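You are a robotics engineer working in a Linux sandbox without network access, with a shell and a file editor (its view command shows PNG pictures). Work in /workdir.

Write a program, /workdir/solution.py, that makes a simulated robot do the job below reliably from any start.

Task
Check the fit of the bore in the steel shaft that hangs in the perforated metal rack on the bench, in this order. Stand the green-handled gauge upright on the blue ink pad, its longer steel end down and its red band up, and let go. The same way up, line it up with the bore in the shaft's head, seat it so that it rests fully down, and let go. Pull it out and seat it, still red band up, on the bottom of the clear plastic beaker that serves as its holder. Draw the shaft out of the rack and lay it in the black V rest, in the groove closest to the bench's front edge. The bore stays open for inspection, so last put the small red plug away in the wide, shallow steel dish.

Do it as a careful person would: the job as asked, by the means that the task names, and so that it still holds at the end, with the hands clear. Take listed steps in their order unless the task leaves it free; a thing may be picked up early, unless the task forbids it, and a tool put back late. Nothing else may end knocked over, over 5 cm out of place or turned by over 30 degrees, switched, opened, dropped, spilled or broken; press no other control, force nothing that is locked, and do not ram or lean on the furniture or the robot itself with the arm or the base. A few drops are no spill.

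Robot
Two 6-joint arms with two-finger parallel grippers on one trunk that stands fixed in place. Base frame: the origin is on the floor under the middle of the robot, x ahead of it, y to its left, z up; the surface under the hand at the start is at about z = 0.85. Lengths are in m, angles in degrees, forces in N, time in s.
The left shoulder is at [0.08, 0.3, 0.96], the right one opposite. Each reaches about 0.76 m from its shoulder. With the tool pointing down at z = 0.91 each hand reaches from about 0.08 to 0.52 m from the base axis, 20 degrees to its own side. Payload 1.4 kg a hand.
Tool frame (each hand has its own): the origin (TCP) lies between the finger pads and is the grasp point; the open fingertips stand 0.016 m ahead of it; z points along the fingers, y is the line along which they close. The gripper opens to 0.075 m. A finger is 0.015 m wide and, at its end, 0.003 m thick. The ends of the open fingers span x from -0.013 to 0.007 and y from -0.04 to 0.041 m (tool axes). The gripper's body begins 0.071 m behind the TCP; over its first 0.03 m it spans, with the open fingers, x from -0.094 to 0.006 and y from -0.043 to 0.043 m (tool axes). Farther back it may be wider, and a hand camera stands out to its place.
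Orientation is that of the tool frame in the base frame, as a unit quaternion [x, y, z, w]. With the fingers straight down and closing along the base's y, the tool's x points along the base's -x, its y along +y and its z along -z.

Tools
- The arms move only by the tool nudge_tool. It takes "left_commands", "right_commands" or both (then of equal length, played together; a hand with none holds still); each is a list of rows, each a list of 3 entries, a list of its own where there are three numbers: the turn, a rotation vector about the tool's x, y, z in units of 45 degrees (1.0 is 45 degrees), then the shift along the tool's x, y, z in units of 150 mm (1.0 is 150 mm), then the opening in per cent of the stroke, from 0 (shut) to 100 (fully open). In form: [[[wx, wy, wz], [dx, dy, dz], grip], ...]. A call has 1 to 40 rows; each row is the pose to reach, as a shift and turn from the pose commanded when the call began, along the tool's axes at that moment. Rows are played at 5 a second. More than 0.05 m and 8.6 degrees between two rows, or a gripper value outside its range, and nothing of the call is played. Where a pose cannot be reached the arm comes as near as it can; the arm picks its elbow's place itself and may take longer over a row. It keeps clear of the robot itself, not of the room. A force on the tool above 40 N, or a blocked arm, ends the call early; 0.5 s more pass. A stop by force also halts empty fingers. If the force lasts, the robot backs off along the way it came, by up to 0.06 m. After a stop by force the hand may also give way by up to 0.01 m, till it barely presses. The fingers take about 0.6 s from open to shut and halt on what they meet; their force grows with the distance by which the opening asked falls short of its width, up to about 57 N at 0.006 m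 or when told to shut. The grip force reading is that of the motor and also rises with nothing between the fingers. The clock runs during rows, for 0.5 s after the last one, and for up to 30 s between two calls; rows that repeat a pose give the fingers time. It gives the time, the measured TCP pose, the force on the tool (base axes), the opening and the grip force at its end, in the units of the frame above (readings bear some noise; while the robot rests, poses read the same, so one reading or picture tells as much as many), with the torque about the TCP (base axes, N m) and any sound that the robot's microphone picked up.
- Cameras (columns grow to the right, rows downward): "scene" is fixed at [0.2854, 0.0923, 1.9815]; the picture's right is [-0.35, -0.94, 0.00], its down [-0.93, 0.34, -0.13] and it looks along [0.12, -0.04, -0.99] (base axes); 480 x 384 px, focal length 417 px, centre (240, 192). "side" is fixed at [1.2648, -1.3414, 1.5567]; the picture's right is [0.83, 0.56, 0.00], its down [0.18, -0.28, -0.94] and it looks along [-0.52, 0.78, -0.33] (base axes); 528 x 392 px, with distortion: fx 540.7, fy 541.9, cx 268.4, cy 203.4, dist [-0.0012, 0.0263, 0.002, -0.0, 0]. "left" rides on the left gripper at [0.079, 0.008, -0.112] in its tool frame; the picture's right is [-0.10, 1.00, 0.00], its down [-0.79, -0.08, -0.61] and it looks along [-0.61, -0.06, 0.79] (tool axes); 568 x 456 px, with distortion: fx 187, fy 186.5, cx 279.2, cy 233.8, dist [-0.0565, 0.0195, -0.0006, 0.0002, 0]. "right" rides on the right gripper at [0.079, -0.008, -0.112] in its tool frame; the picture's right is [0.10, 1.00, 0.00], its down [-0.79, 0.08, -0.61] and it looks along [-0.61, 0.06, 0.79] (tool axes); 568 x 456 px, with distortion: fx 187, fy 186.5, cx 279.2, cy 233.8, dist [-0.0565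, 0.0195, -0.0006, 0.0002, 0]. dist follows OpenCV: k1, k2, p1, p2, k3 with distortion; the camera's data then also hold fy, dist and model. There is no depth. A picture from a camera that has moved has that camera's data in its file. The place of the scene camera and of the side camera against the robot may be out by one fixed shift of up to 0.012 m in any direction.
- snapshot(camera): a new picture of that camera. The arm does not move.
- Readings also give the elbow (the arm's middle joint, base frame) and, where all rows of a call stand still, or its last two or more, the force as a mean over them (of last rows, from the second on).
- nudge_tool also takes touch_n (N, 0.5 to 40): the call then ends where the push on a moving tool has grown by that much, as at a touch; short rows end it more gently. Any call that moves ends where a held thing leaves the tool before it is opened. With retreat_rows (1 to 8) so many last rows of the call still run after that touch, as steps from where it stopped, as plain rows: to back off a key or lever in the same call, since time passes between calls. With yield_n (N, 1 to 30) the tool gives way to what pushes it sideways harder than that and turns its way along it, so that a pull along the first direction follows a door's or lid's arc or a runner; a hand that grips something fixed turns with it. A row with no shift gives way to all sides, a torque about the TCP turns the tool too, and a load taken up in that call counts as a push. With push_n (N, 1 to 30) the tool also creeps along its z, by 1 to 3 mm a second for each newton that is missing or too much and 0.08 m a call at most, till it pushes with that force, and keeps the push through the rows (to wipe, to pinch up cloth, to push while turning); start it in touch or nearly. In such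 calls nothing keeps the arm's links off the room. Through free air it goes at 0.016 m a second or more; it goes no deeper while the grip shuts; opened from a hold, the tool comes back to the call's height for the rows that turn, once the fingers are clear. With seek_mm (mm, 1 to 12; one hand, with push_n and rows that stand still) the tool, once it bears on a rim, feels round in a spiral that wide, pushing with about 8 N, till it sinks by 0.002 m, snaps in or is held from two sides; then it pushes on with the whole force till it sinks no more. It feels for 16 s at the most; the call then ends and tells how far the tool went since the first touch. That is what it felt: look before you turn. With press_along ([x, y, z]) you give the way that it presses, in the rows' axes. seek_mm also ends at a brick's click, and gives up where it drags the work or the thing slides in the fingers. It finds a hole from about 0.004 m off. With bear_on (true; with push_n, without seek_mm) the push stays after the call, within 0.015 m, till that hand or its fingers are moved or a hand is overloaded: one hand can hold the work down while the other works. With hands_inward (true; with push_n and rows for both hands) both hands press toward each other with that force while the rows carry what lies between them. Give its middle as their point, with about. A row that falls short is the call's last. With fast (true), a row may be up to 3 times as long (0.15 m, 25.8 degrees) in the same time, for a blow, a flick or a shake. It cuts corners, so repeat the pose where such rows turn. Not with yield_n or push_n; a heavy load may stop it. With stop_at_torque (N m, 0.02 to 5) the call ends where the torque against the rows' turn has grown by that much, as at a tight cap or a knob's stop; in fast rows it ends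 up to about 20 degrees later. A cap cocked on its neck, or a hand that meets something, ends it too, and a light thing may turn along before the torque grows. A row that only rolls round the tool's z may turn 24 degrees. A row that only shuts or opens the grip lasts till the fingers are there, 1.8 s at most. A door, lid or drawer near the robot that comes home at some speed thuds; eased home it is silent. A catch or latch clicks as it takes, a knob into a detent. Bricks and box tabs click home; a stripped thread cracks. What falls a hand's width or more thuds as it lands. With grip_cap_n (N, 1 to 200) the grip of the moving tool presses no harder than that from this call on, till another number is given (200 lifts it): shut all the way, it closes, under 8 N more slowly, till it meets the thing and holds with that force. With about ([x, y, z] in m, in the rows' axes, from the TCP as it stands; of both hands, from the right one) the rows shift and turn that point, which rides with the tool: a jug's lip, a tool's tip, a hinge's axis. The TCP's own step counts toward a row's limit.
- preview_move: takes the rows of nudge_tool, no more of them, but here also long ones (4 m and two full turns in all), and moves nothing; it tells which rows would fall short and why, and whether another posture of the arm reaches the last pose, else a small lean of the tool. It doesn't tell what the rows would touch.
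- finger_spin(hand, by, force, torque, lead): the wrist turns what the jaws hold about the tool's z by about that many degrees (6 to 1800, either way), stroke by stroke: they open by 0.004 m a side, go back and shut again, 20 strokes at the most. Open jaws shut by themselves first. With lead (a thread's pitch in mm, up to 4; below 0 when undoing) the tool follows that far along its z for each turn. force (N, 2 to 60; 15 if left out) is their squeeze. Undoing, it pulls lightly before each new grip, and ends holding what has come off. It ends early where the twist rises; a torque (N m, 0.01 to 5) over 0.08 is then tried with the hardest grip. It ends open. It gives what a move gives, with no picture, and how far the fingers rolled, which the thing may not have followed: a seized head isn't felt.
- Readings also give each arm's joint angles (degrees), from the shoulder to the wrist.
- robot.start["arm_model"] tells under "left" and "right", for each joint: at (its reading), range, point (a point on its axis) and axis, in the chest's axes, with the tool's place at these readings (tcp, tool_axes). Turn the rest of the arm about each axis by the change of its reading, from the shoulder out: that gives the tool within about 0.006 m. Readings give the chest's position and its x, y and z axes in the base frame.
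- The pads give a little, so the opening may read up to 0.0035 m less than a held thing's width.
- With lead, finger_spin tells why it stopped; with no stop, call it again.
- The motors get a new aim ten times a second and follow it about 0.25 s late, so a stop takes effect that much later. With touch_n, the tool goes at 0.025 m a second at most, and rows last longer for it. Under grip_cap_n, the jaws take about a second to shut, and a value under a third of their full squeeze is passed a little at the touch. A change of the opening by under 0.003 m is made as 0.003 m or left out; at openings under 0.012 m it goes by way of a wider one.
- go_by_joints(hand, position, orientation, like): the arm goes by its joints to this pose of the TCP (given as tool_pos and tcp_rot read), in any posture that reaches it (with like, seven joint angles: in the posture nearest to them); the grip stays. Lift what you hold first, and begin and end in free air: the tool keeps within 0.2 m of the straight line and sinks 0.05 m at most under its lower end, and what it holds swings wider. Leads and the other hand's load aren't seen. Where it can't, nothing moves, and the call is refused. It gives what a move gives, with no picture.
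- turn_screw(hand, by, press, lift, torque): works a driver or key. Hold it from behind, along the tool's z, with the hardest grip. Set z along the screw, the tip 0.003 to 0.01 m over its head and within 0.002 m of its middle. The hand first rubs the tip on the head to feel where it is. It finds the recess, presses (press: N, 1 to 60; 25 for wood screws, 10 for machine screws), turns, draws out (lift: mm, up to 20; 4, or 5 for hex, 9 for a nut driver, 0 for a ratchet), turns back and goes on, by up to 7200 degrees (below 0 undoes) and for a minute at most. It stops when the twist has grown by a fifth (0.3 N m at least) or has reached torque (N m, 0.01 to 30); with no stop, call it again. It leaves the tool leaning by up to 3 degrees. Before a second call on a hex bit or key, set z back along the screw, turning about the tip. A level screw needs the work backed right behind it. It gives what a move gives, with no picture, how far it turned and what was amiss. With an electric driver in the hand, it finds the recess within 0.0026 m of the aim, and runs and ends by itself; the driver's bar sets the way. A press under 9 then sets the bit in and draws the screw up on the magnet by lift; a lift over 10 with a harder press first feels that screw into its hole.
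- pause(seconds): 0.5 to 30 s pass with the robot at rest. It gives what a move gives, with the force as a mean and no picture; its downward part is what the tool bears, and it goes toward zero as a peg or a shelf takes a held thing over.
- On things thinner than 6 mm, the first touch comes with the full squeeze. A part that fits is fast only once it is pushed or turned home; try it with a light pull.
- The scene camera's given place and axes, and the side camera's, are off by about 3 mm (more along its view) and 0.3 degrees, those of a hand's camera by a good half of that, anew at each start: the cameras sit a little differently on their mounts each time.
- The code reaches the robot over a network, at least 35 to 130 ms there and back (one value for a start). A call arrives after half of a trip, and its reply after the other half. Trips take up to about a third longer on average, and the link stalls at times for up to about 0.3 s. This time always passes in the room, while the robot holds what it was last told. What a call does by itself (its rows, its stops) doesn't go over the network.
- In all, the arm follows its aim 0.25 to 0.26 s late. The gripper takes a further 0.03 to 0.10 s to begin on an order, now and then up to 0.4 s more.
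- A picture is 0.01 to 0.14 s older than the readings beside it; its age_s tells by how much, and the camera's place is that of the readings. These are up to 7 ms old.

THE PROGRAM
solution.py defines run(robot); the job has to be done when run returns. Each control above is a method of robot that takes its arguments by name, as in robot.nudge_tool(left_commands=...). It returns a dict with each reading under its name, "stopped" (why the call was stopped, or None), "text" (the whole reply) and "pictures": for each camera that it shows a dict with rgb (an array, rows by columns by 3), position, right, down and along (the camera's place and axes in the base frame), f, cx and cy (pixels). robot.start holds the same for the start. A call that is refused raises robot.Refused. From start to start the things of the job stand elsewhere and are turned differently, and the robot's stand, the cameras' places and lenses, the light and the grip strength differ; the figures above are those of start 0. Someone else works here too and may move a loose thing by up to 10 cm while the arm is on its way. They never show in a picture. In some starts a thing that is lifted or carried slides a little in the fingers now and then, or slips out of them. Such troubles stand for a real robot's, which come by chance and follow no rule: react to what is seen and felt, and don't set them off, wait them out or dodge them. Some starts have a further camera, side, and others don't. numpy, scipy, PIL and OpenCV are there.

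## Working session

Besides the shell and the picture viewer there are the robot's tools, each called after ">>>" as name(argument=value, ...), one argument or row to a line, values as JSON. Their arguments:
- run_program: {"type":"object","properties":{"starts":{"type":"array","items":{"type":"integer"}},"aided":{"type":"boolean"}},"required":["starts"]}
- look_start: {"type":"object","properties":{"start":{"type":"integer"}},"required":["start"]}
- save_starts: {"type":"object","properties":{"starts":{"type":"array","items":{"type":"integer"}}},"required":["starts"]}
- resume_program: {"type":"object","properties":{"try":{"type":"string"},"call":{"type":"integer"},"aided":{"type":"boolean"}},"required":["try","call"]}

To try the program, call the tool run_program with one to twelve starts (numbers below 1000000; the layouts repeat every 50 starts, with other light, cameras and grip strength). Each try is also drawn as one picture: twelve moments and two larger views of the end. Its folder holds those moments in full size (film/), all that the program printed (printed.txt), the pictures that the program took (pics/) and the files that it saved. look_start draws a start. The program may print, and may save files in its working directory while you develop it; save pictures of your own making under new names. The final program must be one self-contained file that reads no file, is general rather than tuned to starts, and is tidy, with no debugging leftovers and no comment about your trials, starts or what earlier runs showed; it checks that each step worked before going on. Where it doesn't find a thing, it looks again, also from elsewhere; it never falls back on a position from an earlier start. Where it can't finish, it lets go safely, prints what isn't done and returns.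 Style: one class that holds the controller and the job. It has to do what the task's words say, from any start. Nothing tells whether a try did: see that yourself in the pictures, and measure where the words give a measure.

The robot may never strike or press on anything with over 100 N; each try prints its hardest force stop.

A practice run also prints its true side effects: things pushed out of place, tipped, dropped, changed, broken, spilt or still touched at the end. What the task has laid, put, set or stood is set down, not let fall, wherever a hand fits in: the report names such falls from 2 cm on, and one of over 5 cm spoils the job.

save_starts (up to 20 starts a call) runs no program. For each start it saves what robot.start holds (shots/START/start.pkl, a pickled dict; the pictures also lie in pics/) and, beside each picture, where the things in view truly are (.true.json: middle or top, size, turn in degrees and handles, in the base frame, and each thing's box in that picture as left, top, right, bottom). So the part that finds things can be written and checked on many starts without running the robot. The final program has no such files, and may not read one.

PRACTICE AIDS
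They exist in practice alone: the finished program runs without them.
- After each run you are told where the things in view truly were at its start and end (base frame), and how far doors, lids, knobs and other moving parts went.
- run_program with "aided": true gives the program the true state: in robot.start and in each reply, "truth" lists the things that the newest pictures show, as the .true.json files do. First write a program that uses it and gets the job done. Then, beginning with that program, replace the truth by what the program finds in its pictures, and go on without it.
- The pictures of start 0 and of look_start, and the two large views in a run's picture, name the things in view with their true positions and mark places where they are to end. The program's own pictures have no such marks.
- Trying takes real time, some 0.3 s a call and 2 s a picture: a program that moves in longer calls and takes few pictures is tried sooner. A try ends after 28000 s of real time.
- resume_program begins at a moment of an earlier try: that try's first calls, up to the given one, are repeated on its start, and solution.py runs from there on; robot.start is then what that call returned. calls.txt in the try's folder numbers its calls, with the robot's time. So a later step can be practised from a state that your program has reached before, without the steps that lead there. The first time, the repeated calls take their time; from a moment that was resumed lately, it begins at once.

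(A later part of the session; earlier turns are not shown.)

>>> run_program(
  starts=[178,140,147,101,102,103,104,105,106,107,108,109],
)

```text
start 178: the program ran to its end; ended at 710 s after 381 calls; force stops 0; side effects: none; picture: runs/049_start178/film.png
truly, at the start (base frame, m): green plug gauge middle [0.447, 0.03, 0.863], turned -90.0 degrees; ink pad top [0.378, -0.26, 0.864], turned 11.0 degrees; shaft bore at A4 top [0.65, 0.082, 0.999], turned -90.0 degrees; beaker top [0.53, -0.251, 0.854], turned -144.0 degrees; steel shaft middle [0.65, 0.082, 0.948], turned -16.0 degrees; black V rest front groove top [0.61, -0.25, 0.868], turned -90.0 degrees; red bore plug middle [0.56, 0.088, 0.867], turned 85.0 degrees; steel parts dish middle [0.443, 0.4, 0.871], turned 152.0 degrees; ink pad middle [0.371, -0.224, 0.858], turned 11.0 degrees; plastic beaker middle [0.53, -0.251, 0.893], turned -144.0 degrees; right bench drawer middle [0.483, -0.379, 0.74], slid to 0.0 (shut 0.0, open 0.34); left bench drawer middle [0.483, 0.52, 0.74], slid to 0.0 (shut 0.0, open 0.34); route card middle [0.66, -0.6, 0.85], turned -86.0 degrees; leak tester start button middle [0.61, 0.578, 0.886], slid to -0.0 (shut 0.0, open 0.004); leak tester power switch middle [0.607, 0.627, 0.879], turned to 0.0 degrees (shut 0.0, open 90.0)
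truly, at the end (base frame, m): green plug gauge middle [0.488, -0.249, 0.922], turned -63.0 degrees; ink pad top [0.378, -0.26, 0.864], turned 11.0 degrees; shaft bore at A4 top [0.61, -0.296, 0.888], turned 0.0 degrees; beaker top [0.493, -0.249, 0.854], turned -143.0 degrees; steel shaft middle [0.61, -0.245, 0.888], turned 180.0 degrees; black V rest front groove top [0.61, -0.25, 0.868], turned -90.0 degrees; red bore plug middle [0.441, 0.402, 0.881], turned 128.0 degrees; steel parts dish middle [0.443, 0.4, 0.871], turned 152.0 degrees; leak tester start button middle [0.61, 0.578, 0.886], slid to -0.0 (shut 0.0, open 0.004); ink pad middle [0.371, -0.224, 0.858], turned 11.0 degrees
truly, parts that move: right bench drawer slides from 0 (shut) to 340 (open) mm: 0 at the start, 0 to 0 on the way, 0 at the end; left bench drawer slides from 0 (shut) to 340 (open) mm: 0 at the start, 0 to 0 on the way, 0 at the end; leak tester start button slides from 0 (shut) to 4 (open) mm: -0 at the start, -0 to -0 on the way, -0 at the end; leak tester power switch turns from 0 (shut) to 90 (open) degrees: 0 at the start, 0 to 0 on the way, 0 at the end; clamp wedge bolt slides from 0 (shut) to 72 (open) mm: 0 at the start, 0 to 0 on the way, 0 at the end; red sealing clamp turns from 0 (shut) to 100 (open) degrees: 100 at the start, 100 to 100 on the way, 100 at the end
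Setback: the gauge isn't where it was.
All steps are done.

start 140: the program ran to its end; ended at 638 s after 391 calls; force stops 0; side effects: none; picture: runs/049_start140/film.png
truly, at the start (base frame, m): green plug gauge middle [0.497, -0.02, 0.863], turned -90.0 degrees; ink pad top [0.461, -0.307, 0.864], turned 87.0 degrees; shaft bore at A4 top [0.7, 0.032, 0.999], turned -90.0 degrees; beaker top [0.57, -0.188, 0.854], turned 164.0 degrees; steel shaft middle [0.7, 0.032, 0.948], turned -16.0 degrees; black V rest front groove top [0.66, -0.3, 0.868], turned -90.0 degrees; red bore plug middle [0.47, 0.048, 0.867], turned -8.0 degrees; steel parts dish middle [0.572, 0.313, 0.871], turned -51.0 degrees; ink pad middle [0.425, -0.305, 0.858], turned 87.0 degrees; plastic beaker middle [0.57, -0.188, 0.893], turned 164.0 degrees; right bench drawer middle [0.533, -0.429, 0.74], slid to 0.0 (shut 0.0, open 0.34); left bench drawer middle [0.533, 0.47, 0.74], slid to 0.0 (shut 0.0, open 0.34); leak tester start button middle [0.66, 0.528, 0.886], slid to -0.0 (shut 0.0, open 0.004); leak tester power switch middle [0.657, 0.577, 0.879], turned to 0.0 degrees (shut 0.0, open 90.0)
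truly, at the end (base frame, m): green plug gauge middle [0.552, -0.187, 0.922], turned -155.0 degrees; ink pad top [0.461, -0.307, 0.864], turned 87.0 degrees; shaft bore at A4 top [0.66, -0.329, 0.888], turned 0.0 degrees; beaker top [0.563, -0.187, 0.854], turned 163.0 degrees; steel shaft middle [0.66, -0.278, 0.888], turned -180.0 degrees; black V rest front groove top [0.66, -0.3, 0.868], turned -90.0 degrees; red bore plug middle [0.569, 0.313, 0.881], turned 19.0 degrees; steel parts dish middle [0.572, 0.313, 0.871], turned -51.0 degrees; ink pad middle [0.425, -0.305, 0.858], turned 87.0 degrees
truly, parts that move: right bench drawer slides from 0 (shut) to 340 (open) mm: 0 at the start, 0 to 0 on the way, 0 at the end; left bench drawer slides from 0 (shut) to 340 (open) mm: 0 at the start, 0 to 0 on the way, 0 at the end; leak tester start button slides from 0 (shut) to 4 (open) mm: -0 at the start, -0 to -0 on the way, -0 at the end; leak tester power switch turns from 0 (shut) to 90 (open) degrees: 0 at the start, 0 to 0 on the way, 0 at the end; clamp wedge bolt slides from 0 (shut) to 72 (open) mm: 0 at the start, 0 to 0 on the way, 0 at the end
All steps are done.

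start 147: the program ran to its end; ended at 849 s after 429 calls; force stops 0; side effects: none; picture: runs/049_start147/film.png
truly, at the start (base frame, m): green plug gauge middle [0.547, -0.02, 0.863], turned -90.0 degrees; ink pad top [0.448, -0.391, 0.864], turned -69.0 degrees; shaft bore at A4 top [0.75, 0.032, 0.999], turned -90.0 degrees; beaker top [0.489, -0.116, 0.854], turned -68.0 degrees; steel shaft middle [0.75, 0.032, 0.948], turned -16.0 degrees; black V rest front groove top [0.71, -0.3, 0.868], turned -90.0 degrees; red bore plug middle [0.68, -0.071, 0.867], turned 166.0 degrees; steel parts dish middle [0.591, 0.338, 0.871], turned 26.0 degrees; ink pad middle [0.482, -0.378, 0.858], turned -69.0 degrees; plastic beaker middle [0.489, -0.116, 0.893], turned -68.0 degrees; right bench drawer middle [0.583, -0.429, 0.74], slid to 0.0 (shut 0.0, open 0.34); left bench drawer middle [0.583, 0.47, 0.74], slid to 0.0 (shut 0.0, open 0.34); leak tester start button middle [0.71, 0.528, 0.886], slid to -0.0 (shut 0.0, open 0.004); leak tester power switch middle [0.707, 0.577, 0.879], turned to 0.0 degrees (shut 0.0, open 90.0)
truly, at the end (base frame, m): green plug gauge middle [0.491, -0.121, 0.922], turned -38.0 degrees; ink pad top [0.448, -0.391, 0.864], turned -69.0 degrees; shaft bore at A4 top [0.71, -0.347, 0.888], turned 2.0 degrees; beaker top [0.489, -0.116, 0.854], turned -68.0 degrees; steel shaft middle [0.71, -0.296, 0.888], turned 180.0 degrees; black V rest front groove top [0.71, -0.3, 0.868], turned -90.0 degrees; red bore plug middle [0.589, 0.336, 0.881], turned -142.0 degrees; steel parts dish middle [0.591, 0.338, 0.871], turned 26.0 degrees; ink pad middle [0.482, -0.378, 0.858], turned -69.0 degrees
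truly, parts that move: right bench drawer slides from 0 (shut) to 340 (open) mm: 0 at the start, 0 to 0 on the way, 0 at the end; left bench drawer slides from 0 (shut) to 340 (open) mm: 0 at the start, 0 to 0 on the way, 0 at the end; leak tester start button slides from 0 (shut) to 4 (open) mm: -0 at the start, -0 to -0 on the way, -0 at the end; leak tester power switch turns from 0 (shut) to 90 (open) degrees: 0 at the start, 0 to 0 on the way, 0 at the end; clamp wedge bolt slides from 0 (shut) to 72 (open) mm: 0 at the start, 0 to 0 on the way, 0 at the end; red sealing clamp turns from 0 (shut) to 100 (open) degrees: 100 at the start, 100 to 100 on the way, 100 at the end
Setback: the gauge isn't where it was.
Setback: a move ended early: stopped in row 4 (right hand): the held thing left the tool; the commanded pose is now the measured one.
All steps are done.

start 101: the program ran to its end; ended at 467 s after 290 calls; force stops 0; side effects: none; picture: runs/049_start101/film.png
truly, at the start (base frame, m): green plug gauge middle [0.447, -0.02, 0.863], turned -90.0 degrees; ink pad top [0.501, -0.293, 0.864], turned 145.0 degrees; shaft bore at A4 top [0.65, 0.032, 0.999], turned -90.0 degrees; beaker top [0.391, -0.133, 0.854], turned -51.0 degrees; steel shaft middle [0.65, 0.032, 0.948], turned -16.0 degrees; black V rest front groove top [0.61, -0.3, 0.868], turned -90.0 degrees; red bore plug middle [0.437, 0.055, 0.867], turned -84.0 degrees; steel parts dish middle [0.389, 0.259, 0.871], turned 8.0 degrees; ink pad middle [0.48, -0.323, 0.858], turned 145.0 degrees; plastic beaker middle [0.391, -0.133, 0.893], turned -51.0 degrees; right bench drawer middle [0.483, -0.429, 0.74], slid to 0.0 (shut 0.0, open 0.34); left bench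 drawer middle [0.483, 0.47, 0.74], slid to 0.0 (shut 0.0, open 0.34); leak tester start button middle [0.61, 0.528, 0.886], slid to -0.0 (shut 0.0, open 0.004); leak tester power switch middle [0.607, 0.577, 0.879], turned to 0.0 degrees (shut 0.0, open 90.0); route card middle [0.66, -0.65, 0.85], turned -86.0 degrees
truly, at the end (base frame, m): green plug gauge middle [0.383, -0.135, 0.922], turned 90.0 degrees; ink pad top [0.501, -0.293, 0.864], turned 145.0 degrees; shaft bore at A4 top [0.61, -0.346, 0.888], turned 180.0 degrees; beaker top [0.391, -0.133, 0.854], turned -51.0 degrees; steel shaft middle [0.609, -0.295, 0.888], turned -179.0 degrees; black V rest front groove top [0.61, -0.3, 0.868], turned -90.0 degrees; red bore plug middle [0.386, 0.262, 0.881], turned -59.0 degrees; steel parts dish middle [0.389, 0.259, 0.871], turned 8.0 degrees; leak tester start button middle [0.61, 0.528, 0.886], slid to -0.0 (shut 0.0, open 0.004); leak tester power switch middle [0.607, 0.577, 0.879], turned to 0.0 degrees (shut 0.0, open 90.0); ink pad middle [0.48, -0.323, 0.858], turned 145.0 degrees
truly, parts that move: right bench drawer slides from 0 (shut) to 340 (open) mm: 0 at the start, 0 to 0 on the way, 0 at the end; left bench drawer slides from 0 (shut) to 340 (open) mm: 0 at the start, 0 to 0 on the way, 0 at the end; leak tester start button slides from 0 (shut) to 4 (open) mm: -0 at the start, -0 to -0 on the way, -0 at the end; leak tester power switch turns from 0 (shut) to 90 (open) degrees: 0 at the start, 0 to 0 on the way, 0 at the end; clamp wedge bolt slides from 0 (shut) to 72 (open) mm: 0 at the start, 0 to 0 on the way, 0 at the end; red sealing clamp turns from 0 (shut) to 100 (open) degrees: 100 at the start, 100 to 100 on the way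, 100 at the end
All steps are done.

start 102: the program ran to its end; ended at 509 s after 308 calls; force stops 0; side effects: none; picture: runs/049_start102/film.png
truly, at the start (base frame, m): green plug gauge middle [0.497, -0.02, 0.863], turned -90.0 degrees; ink pad top [0.491, -0.33, 0.864], turned 43.0 degrees; shaft bore at A4 top [0.7, 0.032, 0.999], turned -90.0 degrees; beaker top [0.531, -0.128, 0.854], turned 135.0 degrees; steel shaft middle [0.7, 0.032, 0.948], turned -16.0 degrees; black V rest front groove top [0.66, -0.3, 0.868], turned -90.0 degrees; red bore plug middle [0.5, 0.069, 0.867], turned -139.0 degrees; steel parts dish middle [0.576, 0.286, 0.871], turned 115.0 degrees; ink pad middle [0.466, -0.303, 0.858], turned 43.0 degrees; plastic beaker middle [0.531, -0.128, 0.893], turned 135.0 degrees; right bench drawer middle [0.533, -0.429, 0.74], slid to 0.0 (shut 0.0, open 0.34); left bench drawer middle [0.533, 0.47, 0.74], slid to 0.0 (shut 0.0, open 0.34); leak tester start button middle [0.66, 0.528, 0.886], slid to -0.0 (shut 0.0, open 0.004); leak tester power switch middle [0.657, 0.577, 0.879], turned to 0.0 degrees (shut 0.0, open 90.0)
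truly, at the end (base frame, m): green plug gauge middle [0.527, -0.128, 0.922], turned -142.0 degrees; ink pad top [0.491, -0.33, 0.864], turned 43.0 degrees; shaft bore at A4 top [0.66, -0.347, 0.888], turned -180.0 degrees; beaker top [0.531, -0.128, 0.854], turned 135.0 degrees; steel shaft middle [0.66, -0.296, 0.888], turned -180.0 degrees; black V rest front groove top [0.66, -0.3, 0.868], turned -90.0 degrees; red bore plug middle [0.575, 0.285, 0.881], turned -105.0 degrees; steel parts dish middle [0.576, 0.286, 0.871], turned 115.0 degrees; ink pad middle [0.466, -0.303, 0.858], turned 43.0 degrees
truly, parts that move: right bench drawer slides from 0 (shut) to 340 (open) mm: 0 at the start, 0 to 0 on the way, 0 at the end; left bench drawer slides from 0 (shut) to 340 (open) mm: 0 at the start, 0 to 0 on the way, 0 at the end; leak tester start button slides from 0 (shut) to 4 (open) mm: -0 at the start, -0 to -0 on the way, -0 at the end; leak tester power switch turns from 0 (shut) to 90 (open) degrees: 0 at the start, 0 to 0 on the way, 0 at the end; clamp wedge bolt slides from 0 (shut) to 72 (open) mm: 0 at the start, 0 to 0 on the way, 0 at the end
All steps are done.

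start 103: the program ran to its end; ended at 557 s after 315 calls; force stops 0; side effects: none; picture: runs/049_start103/film.png
truly, at the start (base frame, m): green plug gauge middle [0.447, -0.07, 0.863], turned -90.0 degrees; ink pad top [0.377, -0.42, 0.864], turned -74.0 degrees; shaft bore at A4 top [0.65, -0.018, 0.999], turned -90.0 degrees; beaker top [0.352, -0.235, 0.854], turned 178.0 degrees; steel shaft middle [0.65, -0.018, 0.948], turned -16.0 degrees; black V rest front groove top [0.61, -0.35, 0.868], turned -90.0 degrees; red bore plug middle [0.432, 0.012, 0.867], turned 112.0 degrees; steel parts dish middle [0.399, 0.203, 0.871], turned 21.0 degrees; plastic beaker middle [0.352, -0.235, 0.893], turned 178.0 degrees; ink pad middle [0.412, -0.41, 0.858], turned -74.0 degrees; left bench drawer middle [0.483, 0.42, 0.74], slid to 0.0 (shut 0.0, open 0.34); right bench drawer middle [0.483, -0.479, 0.74], slid to 0.0 (shut 0.0, open 0.34); leak tester start button middle [0.61, 0.478, 0.886], slid to -0.0 (shut 0.0, open 0.004); leak tester power switch middle [0.607, 0.527, 0.879], turned to 0.0 degrees (shut 0.0, open 90.0)
truly, at the end (base frame, m): green plug gauge middle [0.345, -0.239, 0.922], turned 66.0 degrees; ink pad top [0.377, -0.42, 0.864], turned -74.0 degrees; shaft bore at A4 top [0.61, -0.396, 0.888], turned 180.0 degrees; beaker top [0.352, -0.235, 0.854], turned 178.0 degrees; steel shaft middle [0.609, -0.345, 0.888], turned -179.0 degrees; black V rest front groove top [0.61, -0.35, 0.868], turned -90.0 degrees; red bore plug middle [0.398, 0.204, 0.881], turned 134.0 degrees; steel parts dish middle [0.399, 0.203, 0.871], turned 21.0 degrees; ink pad middle [0.412, -0.41, 0.858], turned -74.0 degrees;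 leak tester power switch middle [0.607, 0.527, 0.879], turned to 0.0 degrees (shut 0.0, open 90.0); plastic beaker middle [0.352, -0.235, 0.892], turned 178.0 degrees; laser marker door middle [0.69, 0.709, 1.061], turned to 0.0 degrees (shut 0.0, open 115.0)
truly, parts that move: left bench drawer slides from 0 (shut) to 340 (open) mm: 0 at the start, 0 to 0 on the way, 0 at the end; right bench drawer slides from 0 (shut) to 340 (open) mm: 0 at the start, 0 to 0 on the way, 0 at the end; leak tester start button slides from 0 (shut) to 4 (open) mm: -0 at the start, -0 to -0 on the way, -0 at the end; leak tester power switch turns from 0 (shut) to 90 (open) degrees: 0 at the start, 0 to 0 on the way, 0 at the end; laser marker door turns from 0 (shut) to 115 (open) degrees: 0 at the start, 0 to 0 on the way, 0 at the end; clamp wedge bolt slides from 0 (shut) to 72 (open) mm: 0 at the start, 0 to 0 on the way, 0 at the end; red sealing clamp turns from 0 (shut) to 100 (open) degrees: 100 at the start, 100 to 100 on the way, 100 at the end
All steps are done.

start 104: the program ran to its end; ended at 499 s after 305 calls; force stops 0; side effects: none; picture: runs/049_start104/film.png
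truly, at the start (base frame, m): green plug gauge middle [0.447, -0.02, 0.863], turned -90.0 degrees; ink pad top [0.469, -0.275, 0.864], turned 135.0 degrees; shaft bore at A4 top [0.65, 0.032, 0.999], turned -90.0 degrees; beaker top [0.384, -0.114, 0.854], turned -48.0 degrees; steel shaft middle [0.65, 0.032, 0.948], turned -16.0 degrees; black V rest front groove top [0.61, -0.3, 0.868], turned -90.0 degrees; red bore plug middle [0.554, 0.176, 0.867], turned 24.0 degrees; steel parts dish middle [0.396, 0.286, 0.871], turned -139.0 degrees; ink pad middle [0.443, -0.301, 0.858], turned 135.0 degrees; plastic beaker middle [0.384, -0.114, 0.893], turned -48.0 degrees; right bench drawer middle [0.483, -0.429, 0.74], slid to 0.0 (shut 0.0, open 0.34); left bench drawer middle [0.483, 0.47, 0.74], slid to 0.0 (shut 0.0, open 0.34); leak tester start button middle [0.61, 0.528, 0.886], slid to -0.0 (shut 0.0, open 0.004); leak tester power switch middle [0.607, 0.577, 0.879], turned to 0.0 degrees (shut 0.0, open 90.0); route card middle [0.66, -0.65, 0.85], turned -86.0 degrees
truly, at the end (base frame, m): green plug gauge middle [0.381, -0.116, 0.922], turned 97.0 degrees; ink pad top [0.469, -0.275, 0.864], turned 135.0 degrees; shaft bore at A4 top [0.61, -0.346, 0.888], turned 24.0 degrees; beaker top [0.384, -0.114, 0.854], turned -48.0 degrees; steel shaft middle [0.611, -0.295, 0.888], turned 179.0 degrees; black V rest front groove top [0.61, -0.3, 0.868], turned -90.0 degrees; red bore plug middle [0.397, 0.285, 0.881], turned 34.0 degrees; steel parts dish middle [0.396, 0.286, 0.871], turned -139.0 degrees; leak tester start button middle [0.61, 0.528, 0.886], slid to -0.0 (shut 0.0, open 0.004); leak tester power switch middle [0.607, 0.577, 0.879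], turned to 0.0 degrees (shut 0.0, open 90.0); ink pad middle [0.443, -0.301, 0.858], turned 135.0 degrees
truly, parts that move: right bench drawer slides from 0 (shut) to 340 (open) mm: 0 at the start, 0 to 0 on the way, 0 at the end; left bench drawer slides from 0 (shut) to 340 (open) mm: 0 at the start, 0 to 0 on the way, 0 at the end; leak tester start button slides from 0 (shut) to 4 (open) mm: -0 at the start, -0 to -0 on the way, -0 at the end; leak tester power switch turns from 0 (shut) to 90 (open) degrees: 0 at the start, 0 to 0 on the way, 0 at the end; clamp wedge bolt slides from 0 (shut) to 72 (open) mm: 0 at the start, 0 to 0 on the way, 0 at the end; red sealing clamp turns from 0 (shut) to 100 (open) degrees: 100 at the start, 100 to 100 on the way, 100 at the end
All steps are done.

start 105: the program ran to its end; ended at 755 s after 410 calls; force stops 0; side effects: none; picture: runs/049_start105/film.png
truly, at the start (base frame, m): green plug gauge middle [0.447, -0.07, 0.863], turned -90.0 degrees; ink pad top [0.419, -0.377, 0.864], turned 105.0 degrees; shaft bore at A4 top [0.65, -0.018, 0.999], turned -90.0 degrees; beaker top [0.526, -0.23, 0.854], turned -2.0 degrees; steel shaft middle [0.65, -0.018, 0.948], turned -16.0 degrees; black V rest front groove top [0.61, -0.35, 0.868], turned -90.0 degrees; red bore plug middle [0.561, 0.064, 0.867], turned 39.0 degrees; steel parts dish middle [0.385, 0.083, 0.871], turned -82.0 degrees; ink pad middle [0.384, -0.386, 0.858], turned 105.0 degrees; plastic beaker middle [0.526, -0.23, 0.893], turned -2.0 degrees; left bench drawer middle [0.483, 0.42, 0.74], slid to 0.0 (shut 0.0, open 0.34); right bench drawer middle [0.483, -0.479, 0.74], slid to 0.0 (shut 0.0, open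 0.34); leak tester start button middle [0.61, 0.478, 0.886], slid to -0.0 (shut 0.0, open 0.004); leak tester power switch middle [0.607, 0.527, 0.879], turned to 0.0 degrees (shut 0.0, open 90.0)
truly, at the end (base frame, m): green plug gauge middle [0.529, -0.233, 0.922], turned 108.0 degrees; ink pad top [0.419, -0.377, 0.864], turned 105.0 degrees; shaft bore at A4 top [0.61, -0.395, 0.888], turned 1.0 degrees; beaker top [0.526, -0.23, 0.854], turned -2.0 degrees; steel shaft middle [0.609, -0.344, 0.888], turned -180.0 degrees; black V rest front groove top [0.61, -0.35, 0.868], turned -90.0 degrees; red bore plug middle [0.389, 0.081, 0.881], turned 39.0 degrees; steel parts dish middle [0.385, 0.083, 0.871], turned -82.0 degrees; ink pad middle [0.384, -0.386, 0.858], turned 105.0 degrees; leak tester power switch middle [0.607, 0.527, 0.879], turned to 0.0 degrees (shut 0.0, open 90.0); leak tester start button middle [0.61, 0.478, 0.886], slid to -0.0 (shut 0.0, open 0.004); laser marker door middle [0.69, 0.709, 1.061], turned to 0.0 degrees (shut 0.0, open 115.0)
truly, parts that move: left bench drawer slides from 0 (shut) to 340 (open) mm: 0 at the start, 0 to 0 on the way, 0 at the end; right bench drawer slides from 0 (shut) to 340 (open) mm: 0 at the start, 0 to 0 on the way, 0 at the end; leak tester start button slides from 0 (shut) to 4 (open) mm: -0 at the start, -0 to -0 on the way, -0 at the end; leak tester power switch turns from 0 (shut) to 90 (open) degrees: 0 at the start, 0 to 0 on the way, 0 at the end; laser marker door turns from 0 (shut) to 115 (open) degrees: 0 at the start, 0 to 0 on the way, 0 at the end; clamp wedge bolt slides from 0 (shut) to 72 (open) mm: 0 at the start, 0 to 0 on the way, 0 at the end; red sealing clamp turns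 from 0 (shut) to 100 (open) degrees: 100 at the start, 100 to 100 on the way, 100 at the end; laser marker power switch turns from 0 (shut) to 90 (open) degrees: 0 at the start, 0 to 0 on the way, 0 at the end
Setback: a move ended early: stopped in row 5 (right hand): the held thing left the tool; the commanded pose is now the measured one.
Setback: the gauge doesn't go down.
All steps are done.

start 106: the program ran to its end; ended at 533 s after 334 calls; force stops 0; side effects: none; picture: runs/049_start106/film.png
truly, at the start (base frame, m): green plug gauge middle [0.497, -0.02, 0.863], turned -90.0 degrees; ink pad top [0.551, -0.343, 0.864], turned 99.0 degrees; shaft bore at A4 top [0.7, 0.032, 0.999], turned -90.0 degrees; beaker top [0.569, -0.164, 0.854], turned 56.0 degrees; steel shaft middle [0.7, 0.032, 0.948], turned -16.0 degrees; black V rest front groove top [0.66, -0.3, 0.868], turned -90.0 degrees; red bore plug middle [0.614, 0.115, 0.867], turned -73.0 degrees; steel parts dish middle [0.564, 0.322, 0.871], turned -79.0 degrees; ink pad middle [0.515, -0.348, 0.858], turned 99.0 degrees; plastic beaker middle [0.569, -0.164, 0.893], turned 56.0 degrees; right bench drawer middle [0.533, -0.429, 0.74], slid to 0.0 (shut 0.0, open 0.34); left bench drawer middle [0.533, 0.47, 0.74], slid to 0.0 (shut 0.0, open 0.34); leak tester start button middle [0.66, 0.528, 0.886], slid to -0.0 (shut 0.0, open 0.004); leak tester power switch middle [0.657, 0.577, 0.879], turned to 0.0 degrees (shut 0.0, open 90.0)
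truly, at the end (base frame, m): green plug gauge middle [0.567, -0.167, 0.922], turned -135.0 degrees; ink pad top [0.551, -0.343, 0.864], turned 99.0 degrees; shaft bore at A4 top [0.66, -0.348, 0.888], turned -180.0 degrees; beaker top [0.569, -0.164, 0.854], turned 56.0 degrees; steel shaft middle [0.66, -0.297, 0.888], turned -180.0 degrees; black V rest front groove top [0.66, -0.3, 0.868], turned -90.0 degrees; red bore plug middle [0.562, 0.325, 0.881], turned -51.0 degrees; steel parts dish middle [0.564, 0.322, 0.871], turned -79.0 degrees; ink pad middle [0.515, -0.348, 0.858], turned 99.0 degrees
truly, parts that move: right bench drawer slides from 0 (shut) to 340 (open) mm: 0 at the start, 0 to 0 on the way, 0 at the end; left bench drawer slides from 0 (shut) to 340 (open) mm: 0 at the start, 0 to 0 on the way, 0 at the end; leak tester start button slides from 0 (shut) to 4 (open) mm: -0 at the start, -0 to -0 on the way, -0 at the end; leak tester power switch turns from 0 (shut) to 90 (open) degrees: 0 at the start, 0 to 0 on the way, 0 at the end; clamp wedge bolt slides from 0 (shut) to 72 (open) mm: 0 at the start, 0 to 0 on the way, 0 at the end; red sealing clamp turns from 0 (shut) to 100 (open) degrees: 100 at the start, 100 to 100 on the way, 100 at the end
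All steps are done.

start 107: the program ran to its end; ended at 629 s after 342 calls; force stops 0; side effects: none; picture: runs/049_start107/film.png
truly, at the start (base frame, m): green plug gauge middle [0.447, -0.02, 0.863], turned -90.0 degrees; ink pad top [0.42, -0.348, 0.864], turned 62.0 degrees; shaft bore at A4 top [0.65, 0.032, 0.999], turned -90.0 degrees; beaker top [0.541, -0.097, 0.854], turned -102.0 degrees; steel shaft middle [0.65, 0.032, 0.948], turned -16.0 degrees; black V rest front groove top [0.61, -0.3, 0.868], turned -90.0 degrees; red bore plug middle [0.435, 0.042, 0.867], turned -77.0 degrees; steel parts dish middle [0.458, 0.273, 0.871], turned 106.0 degrees; ink pad middle [0.388, -0.331, 0.858], turned 62.0 degrees; right bench drawer middle [0.483, -0.429, 0.74], slid to 0.0 (shut 0.0, open 0.34); plastic beaker middle [0.541, -0.097, 0.893], turned -102.0 degrees; left bench drawer middle [0.483, 0.47, 0.74], slid to 0.0 (shut 0.0, open 0.34); leak tester start button middle [0.61, 0.528, 0.886], slid to -0.0 (shut 0.0, open 0.004); leak tester power switch middle [0.607, 0.577, 0.879], turned to 0.0 degrees (shut 0.0, open 90.0); route card middle [0.66, -0.65, 0.85], turned -86.0 degrees
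truly, at the end (base frame, m): green plug gauge middle [0.534, -0.104, 0.922], turned -149.0 degrees; ink pad top [0.42, -0.348, 0.864], turned 62.0 degrees; shaft bore at A4 top [0.61, -0.346, 0.888], turned -180.0 degrees; beaker top [0.541, -0.097, 0.854], turned -102.0 degrees; steel shaft middle [0.61, -0.295, 0.888], turned -180.0 degrees; black V rest front groove top [0.61, -0.3, 0.868], turned -90.0 degrees; red bore plug middle [0.457, 0.277, 0.881], turned -35.0 degrees; steel parts dish middle [0.458, 0.273, 0.871], turned 106.0 degrees; ink pad middle [0.388, -0.331, 0.858], turned 62.0 degrees; leak tester start button middle [0.61, 0.528, 0.886], slid to -0.0 (shut 0.0, open 0.004); leak tester power switch middle [0.607, 0.577, 0.879], turned to 0.0 degrees (shut 0.0, open 90.0)
truly, parts that move: right bench drawer slides from 0 (shut) to 340 (open) mm: 0 at the start, 0 to 0 on the way, 0 at the end; left bench drawer slides from 0 (shut) to 340 (open) mm: 0 at the start, 0 to 0 on the way, 0 at the end; leak tester start button slides from 0 (shut) to 4 (open) mm: -0 at the start, -0 to -0 on the way, -0 at the end; leak tester power switch turns from 0 (shut) to 90 (open) degrees: 0 at the start, 0 to 0 on the way, 0 at the end; clamp wedge bolt slides from 0 (shut) to 72 (open) mm: 0 at the start, 0 to 0 on the way, 0 at the end; red sealing clamp turns from 0 (shut) to 100 (open) degrees: 100 at the start, 100 to 100 on the way, 100 at the end
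Setback: a move ended early: stopped in row 2 (right hand): the arm was blocked; the commanded pose is now the measured one.
All steps are done.

start 108: the program ran to its end; ended at 579 s after 319 calls; force stops 0; side effects: none; picture: runs/049_start108/film.png
truly, at the start (base frame, m): green plug gauge middle [0.447, -0.07, 0.863], turned -90.0 degrees; ink pad top [0.523, -0.425, 0.864], turned 92.0 degrees; shaft bore at A4 top [0.65, -0.018, 0.999], turned -90.0 degrees; beaker top [0.528, -0.217, 0.854], turned -159.0 degrees; steel shaft middle [0.65, -0.018, 0.948], turned -16.0 degrees; black V rest front groove top [0.61, -0.35, 0.868], turned -90.0 degrees; red bore plug middle [0.501, 0.061, 0.867], turned -165.0 degrees; steel parts dish middle [0.389, 0.256, 0.871], turned -17.0 degrees; plastic beaker middle [0.528, -0.217, 0.893], turned -159.0 degrees; ink pad middle [0.487, -0.426, 0.858], turned 92.0 degrees; left bench drawer middle [0.483, 0.42, 0.74], slid to 0.0 (shut 0.0, open 0.34); right bench drawer middle [0.483, -0.479, 0.74], slid to 0.0 (shut 0.0, open 0.34); leak tester start button middle [0.61, 0.478, 0.886], slid to -0.0 (shut 0.0, open 0.004); leak tester power switch middle [0.607, 0.527, 0.879], turned to 0.0 degrees (shut 0.0, open 90.0)
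truly, at the end (base frame, m): green plug gauge middle [0.53, -0.216, 0.922], turned -142.0 degrees; ink pad top [0.523, -0.425, 0.864], turned 92.0 degrees; shaft bore at A4 top [0.61, -0.395, 0.888], turned -180.0 degrees; beaker top [0.528, -0.217, 0.854], turned -159.0 degrees; steel shaft middle [0.61, -0.344, 0.888], turned -180.0 degrees; black V rest front groove top [0.61, -0.35, 0.868], turned -90.0 degrees; red bore plug middle [0.389, 0.255, 0.881], turned -145.0 degrees; steel parts dish middle [0.389, 0.256, 0.871], turned -17.0 degrees; ink pad middle [0.487, -0.426, 0.858], turned 92.0 degrees; leak tester power switch middle [0.607, 0.527, 0.879], turned to 0.0 degrees (shut 0.0, open 90.0); leak tester start button middle [0.61, 0.478, 0.886], slid to -0.0 (shut 0.0, open 0.004); laser marker door middle [0.69, 0.709, 1.061], turned to 0.0 degrees (shut 0.0, open 115.0)
truly, parts that move: left bench drawer slides from 0 (shut) to 340 (open) mm: 0 at the start, 0 to 0 on the way, 0 at the end; right bench drawer slides from 0 (shut) to 340 (open) mm: 0 at the start, 0 to 0 on the way, 0 at the end; leak tester start button slides from 0 (shut) to 4 (open) mm: -0 at the start, -0 to -0 on the way, -0 at the end; leak tester power switch turns from 0 (shut) to 90 (open) degrees: 0 at the start, 0 to 0 on the way, 0 at the end; laser marker door turns from 0 (shut) to 115 (open) degrees: 0 at the start, 0 to 0 on the way, 0 at the end; clamp wedge bolt slides from 0 (shut) to 72 (open) mm: 0 at the start, 0 to 0 on the way, 0 at the end; red sealing clamp turns from 0 (shut) to 100 (open) degrees: 100 at the start, 100 to 100 on the way, 100 at the end
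Setback: the gauge isn't where it was.
All steps are done.

start 109: the program ran to its end; ended at 245 s after 139 calls; force stops 0; side effects: plug gauge is still touched; picture: runs/049_start109/film.png
truly, at the start (base frame, m): green plug gauge middle [0.447, -0.02, 0.863], turned -90.0 degrees; ink pad top [0.443, -0.251, 0.864], turned 163.0 degrees; shaft bore at A4 top [0.65, 0.032, 0.999], turned -90.0 degrees; beaker top [0.534, -0.093, 0.854], turned 13.0 degrees; steel shaft middle [0.65, 0.032, 0.948], turned -16.0 degrees; black V rest front groove top [0.61, -0.3, 0.868], turned -90.0 degrees; red bore plug middle [0.402, 0.082, 0.867], turned -136.0 degrees; steel parts dish middle [0.482, 0.347, 0.871], turned 91.0 degrees; ink pad middle [0.433, -0.286, 0.858], turned 163.0 degrees; right bench drawer middle [0.483, -0.429, 0.74], slid to 0.0 (shut 0.0, open 0.34); plastic beaker middle [0.534, -0.093, 0.893], turned 13.0 degrees; left bench drawer middle [0.483, 0.47, 0.74], slid to 0.0 (shut 0.0, open 0.34); leak tester start button middle [0.61, 0.528, 0.886], slid to -0.0 (shut 0.0, open 0.004); leak tester power switch middle [0.607, 0.577, 0.879], turned to 0.0 degrees (shut 0.0, open 90.0); route card middle [0.66, -0.65, 0.85], turned -86.0 degrees
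truly, at the end (base frame, m): green plug gauge middle [0.441, -0.252, 0.96], turned 164.0 degrees; ink pad top [0.443, -0.251, 0.864], turned 163.0 degrees; shaft bore at A4 top [0.65, 0.032, 0.999], turned -90.0 degrees; beaker top [0.534, -0.093, 0.854], turned 13.0 degrees; steel shaft middle [0.65, 0.032, 0.948], turned -16.0 degrees; black V rest front groove top [0.61, -0.3, 0.868], turned -90.0 degrees; red bore plug middle [0.402, 0.082, 0.867], turned -136.0 degrees; steel parts dish middle [0.482, 0.347, 0.871], turned 91.0 degrees; ink pad middle [0.433, -0.286, 0.858], turned 163.0 degrees; plastic beaker middle [0.534, -0.093, 0.893], turned 13.0 degrees; right bench drawer middle [0.483, -0.429, 0.74], slid to 0.0 (shut 0.0, open 0.34)
truly, parts that move: right bench drawer slides from 0 (shut) to 340 (open) mm: 0 at the start, 0 to 0 on the way, 0 at the end; left bench drawer slides from 0 (shut) to 340 (open) mm: 0 at the start, 0 to 0 on the way, 0 at the end; leak tester start button slides from 0 (shut) to 4 (open) mm: -0 at the start, -0 to -0 on the way, -0 at the end; leak tester power switch turns from 0 (shut) to 90 (open) degrees: 0 at the start, 0 to 0 on the way, 0 at the end; clamp wedge bolt slides from 0 (shut) to 72 (open) mm: 0 at the start, 0 to 0 on the way, 0 at the end; red sealing clamp turns from 0 (shut) to 100 (open) degrees: 100 at the start, 100 to 100 on the way, 100 at the end
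Setback: the left arm has no free way.
Setback: the left arm has no free way.
Setback: the left arm has no free way.
Setback: the left arm has no free way.
Setback: the left arm has no free way.
Setback: the left arm has no free way.
Setback: the left arm has no free way.
Setback: the left arm has no free way.
Setback: the left arm has no free way.
Setback: the left arm has no free way.
Setback: the left arm has no free way.
Setback: the left arm has no free way.
Setback: the left arm has no free way.
Setback: the left arm has no free way.
Setback: the left arm has no free way.
Setback: the left arm has no free way.
Not done: seat the gauge in the shaft's bore.
Not done: seat the gauge in the beaker.
Not done: lay the shaft in the V rest's front groove.
Not done: put the plug in the dish.
```

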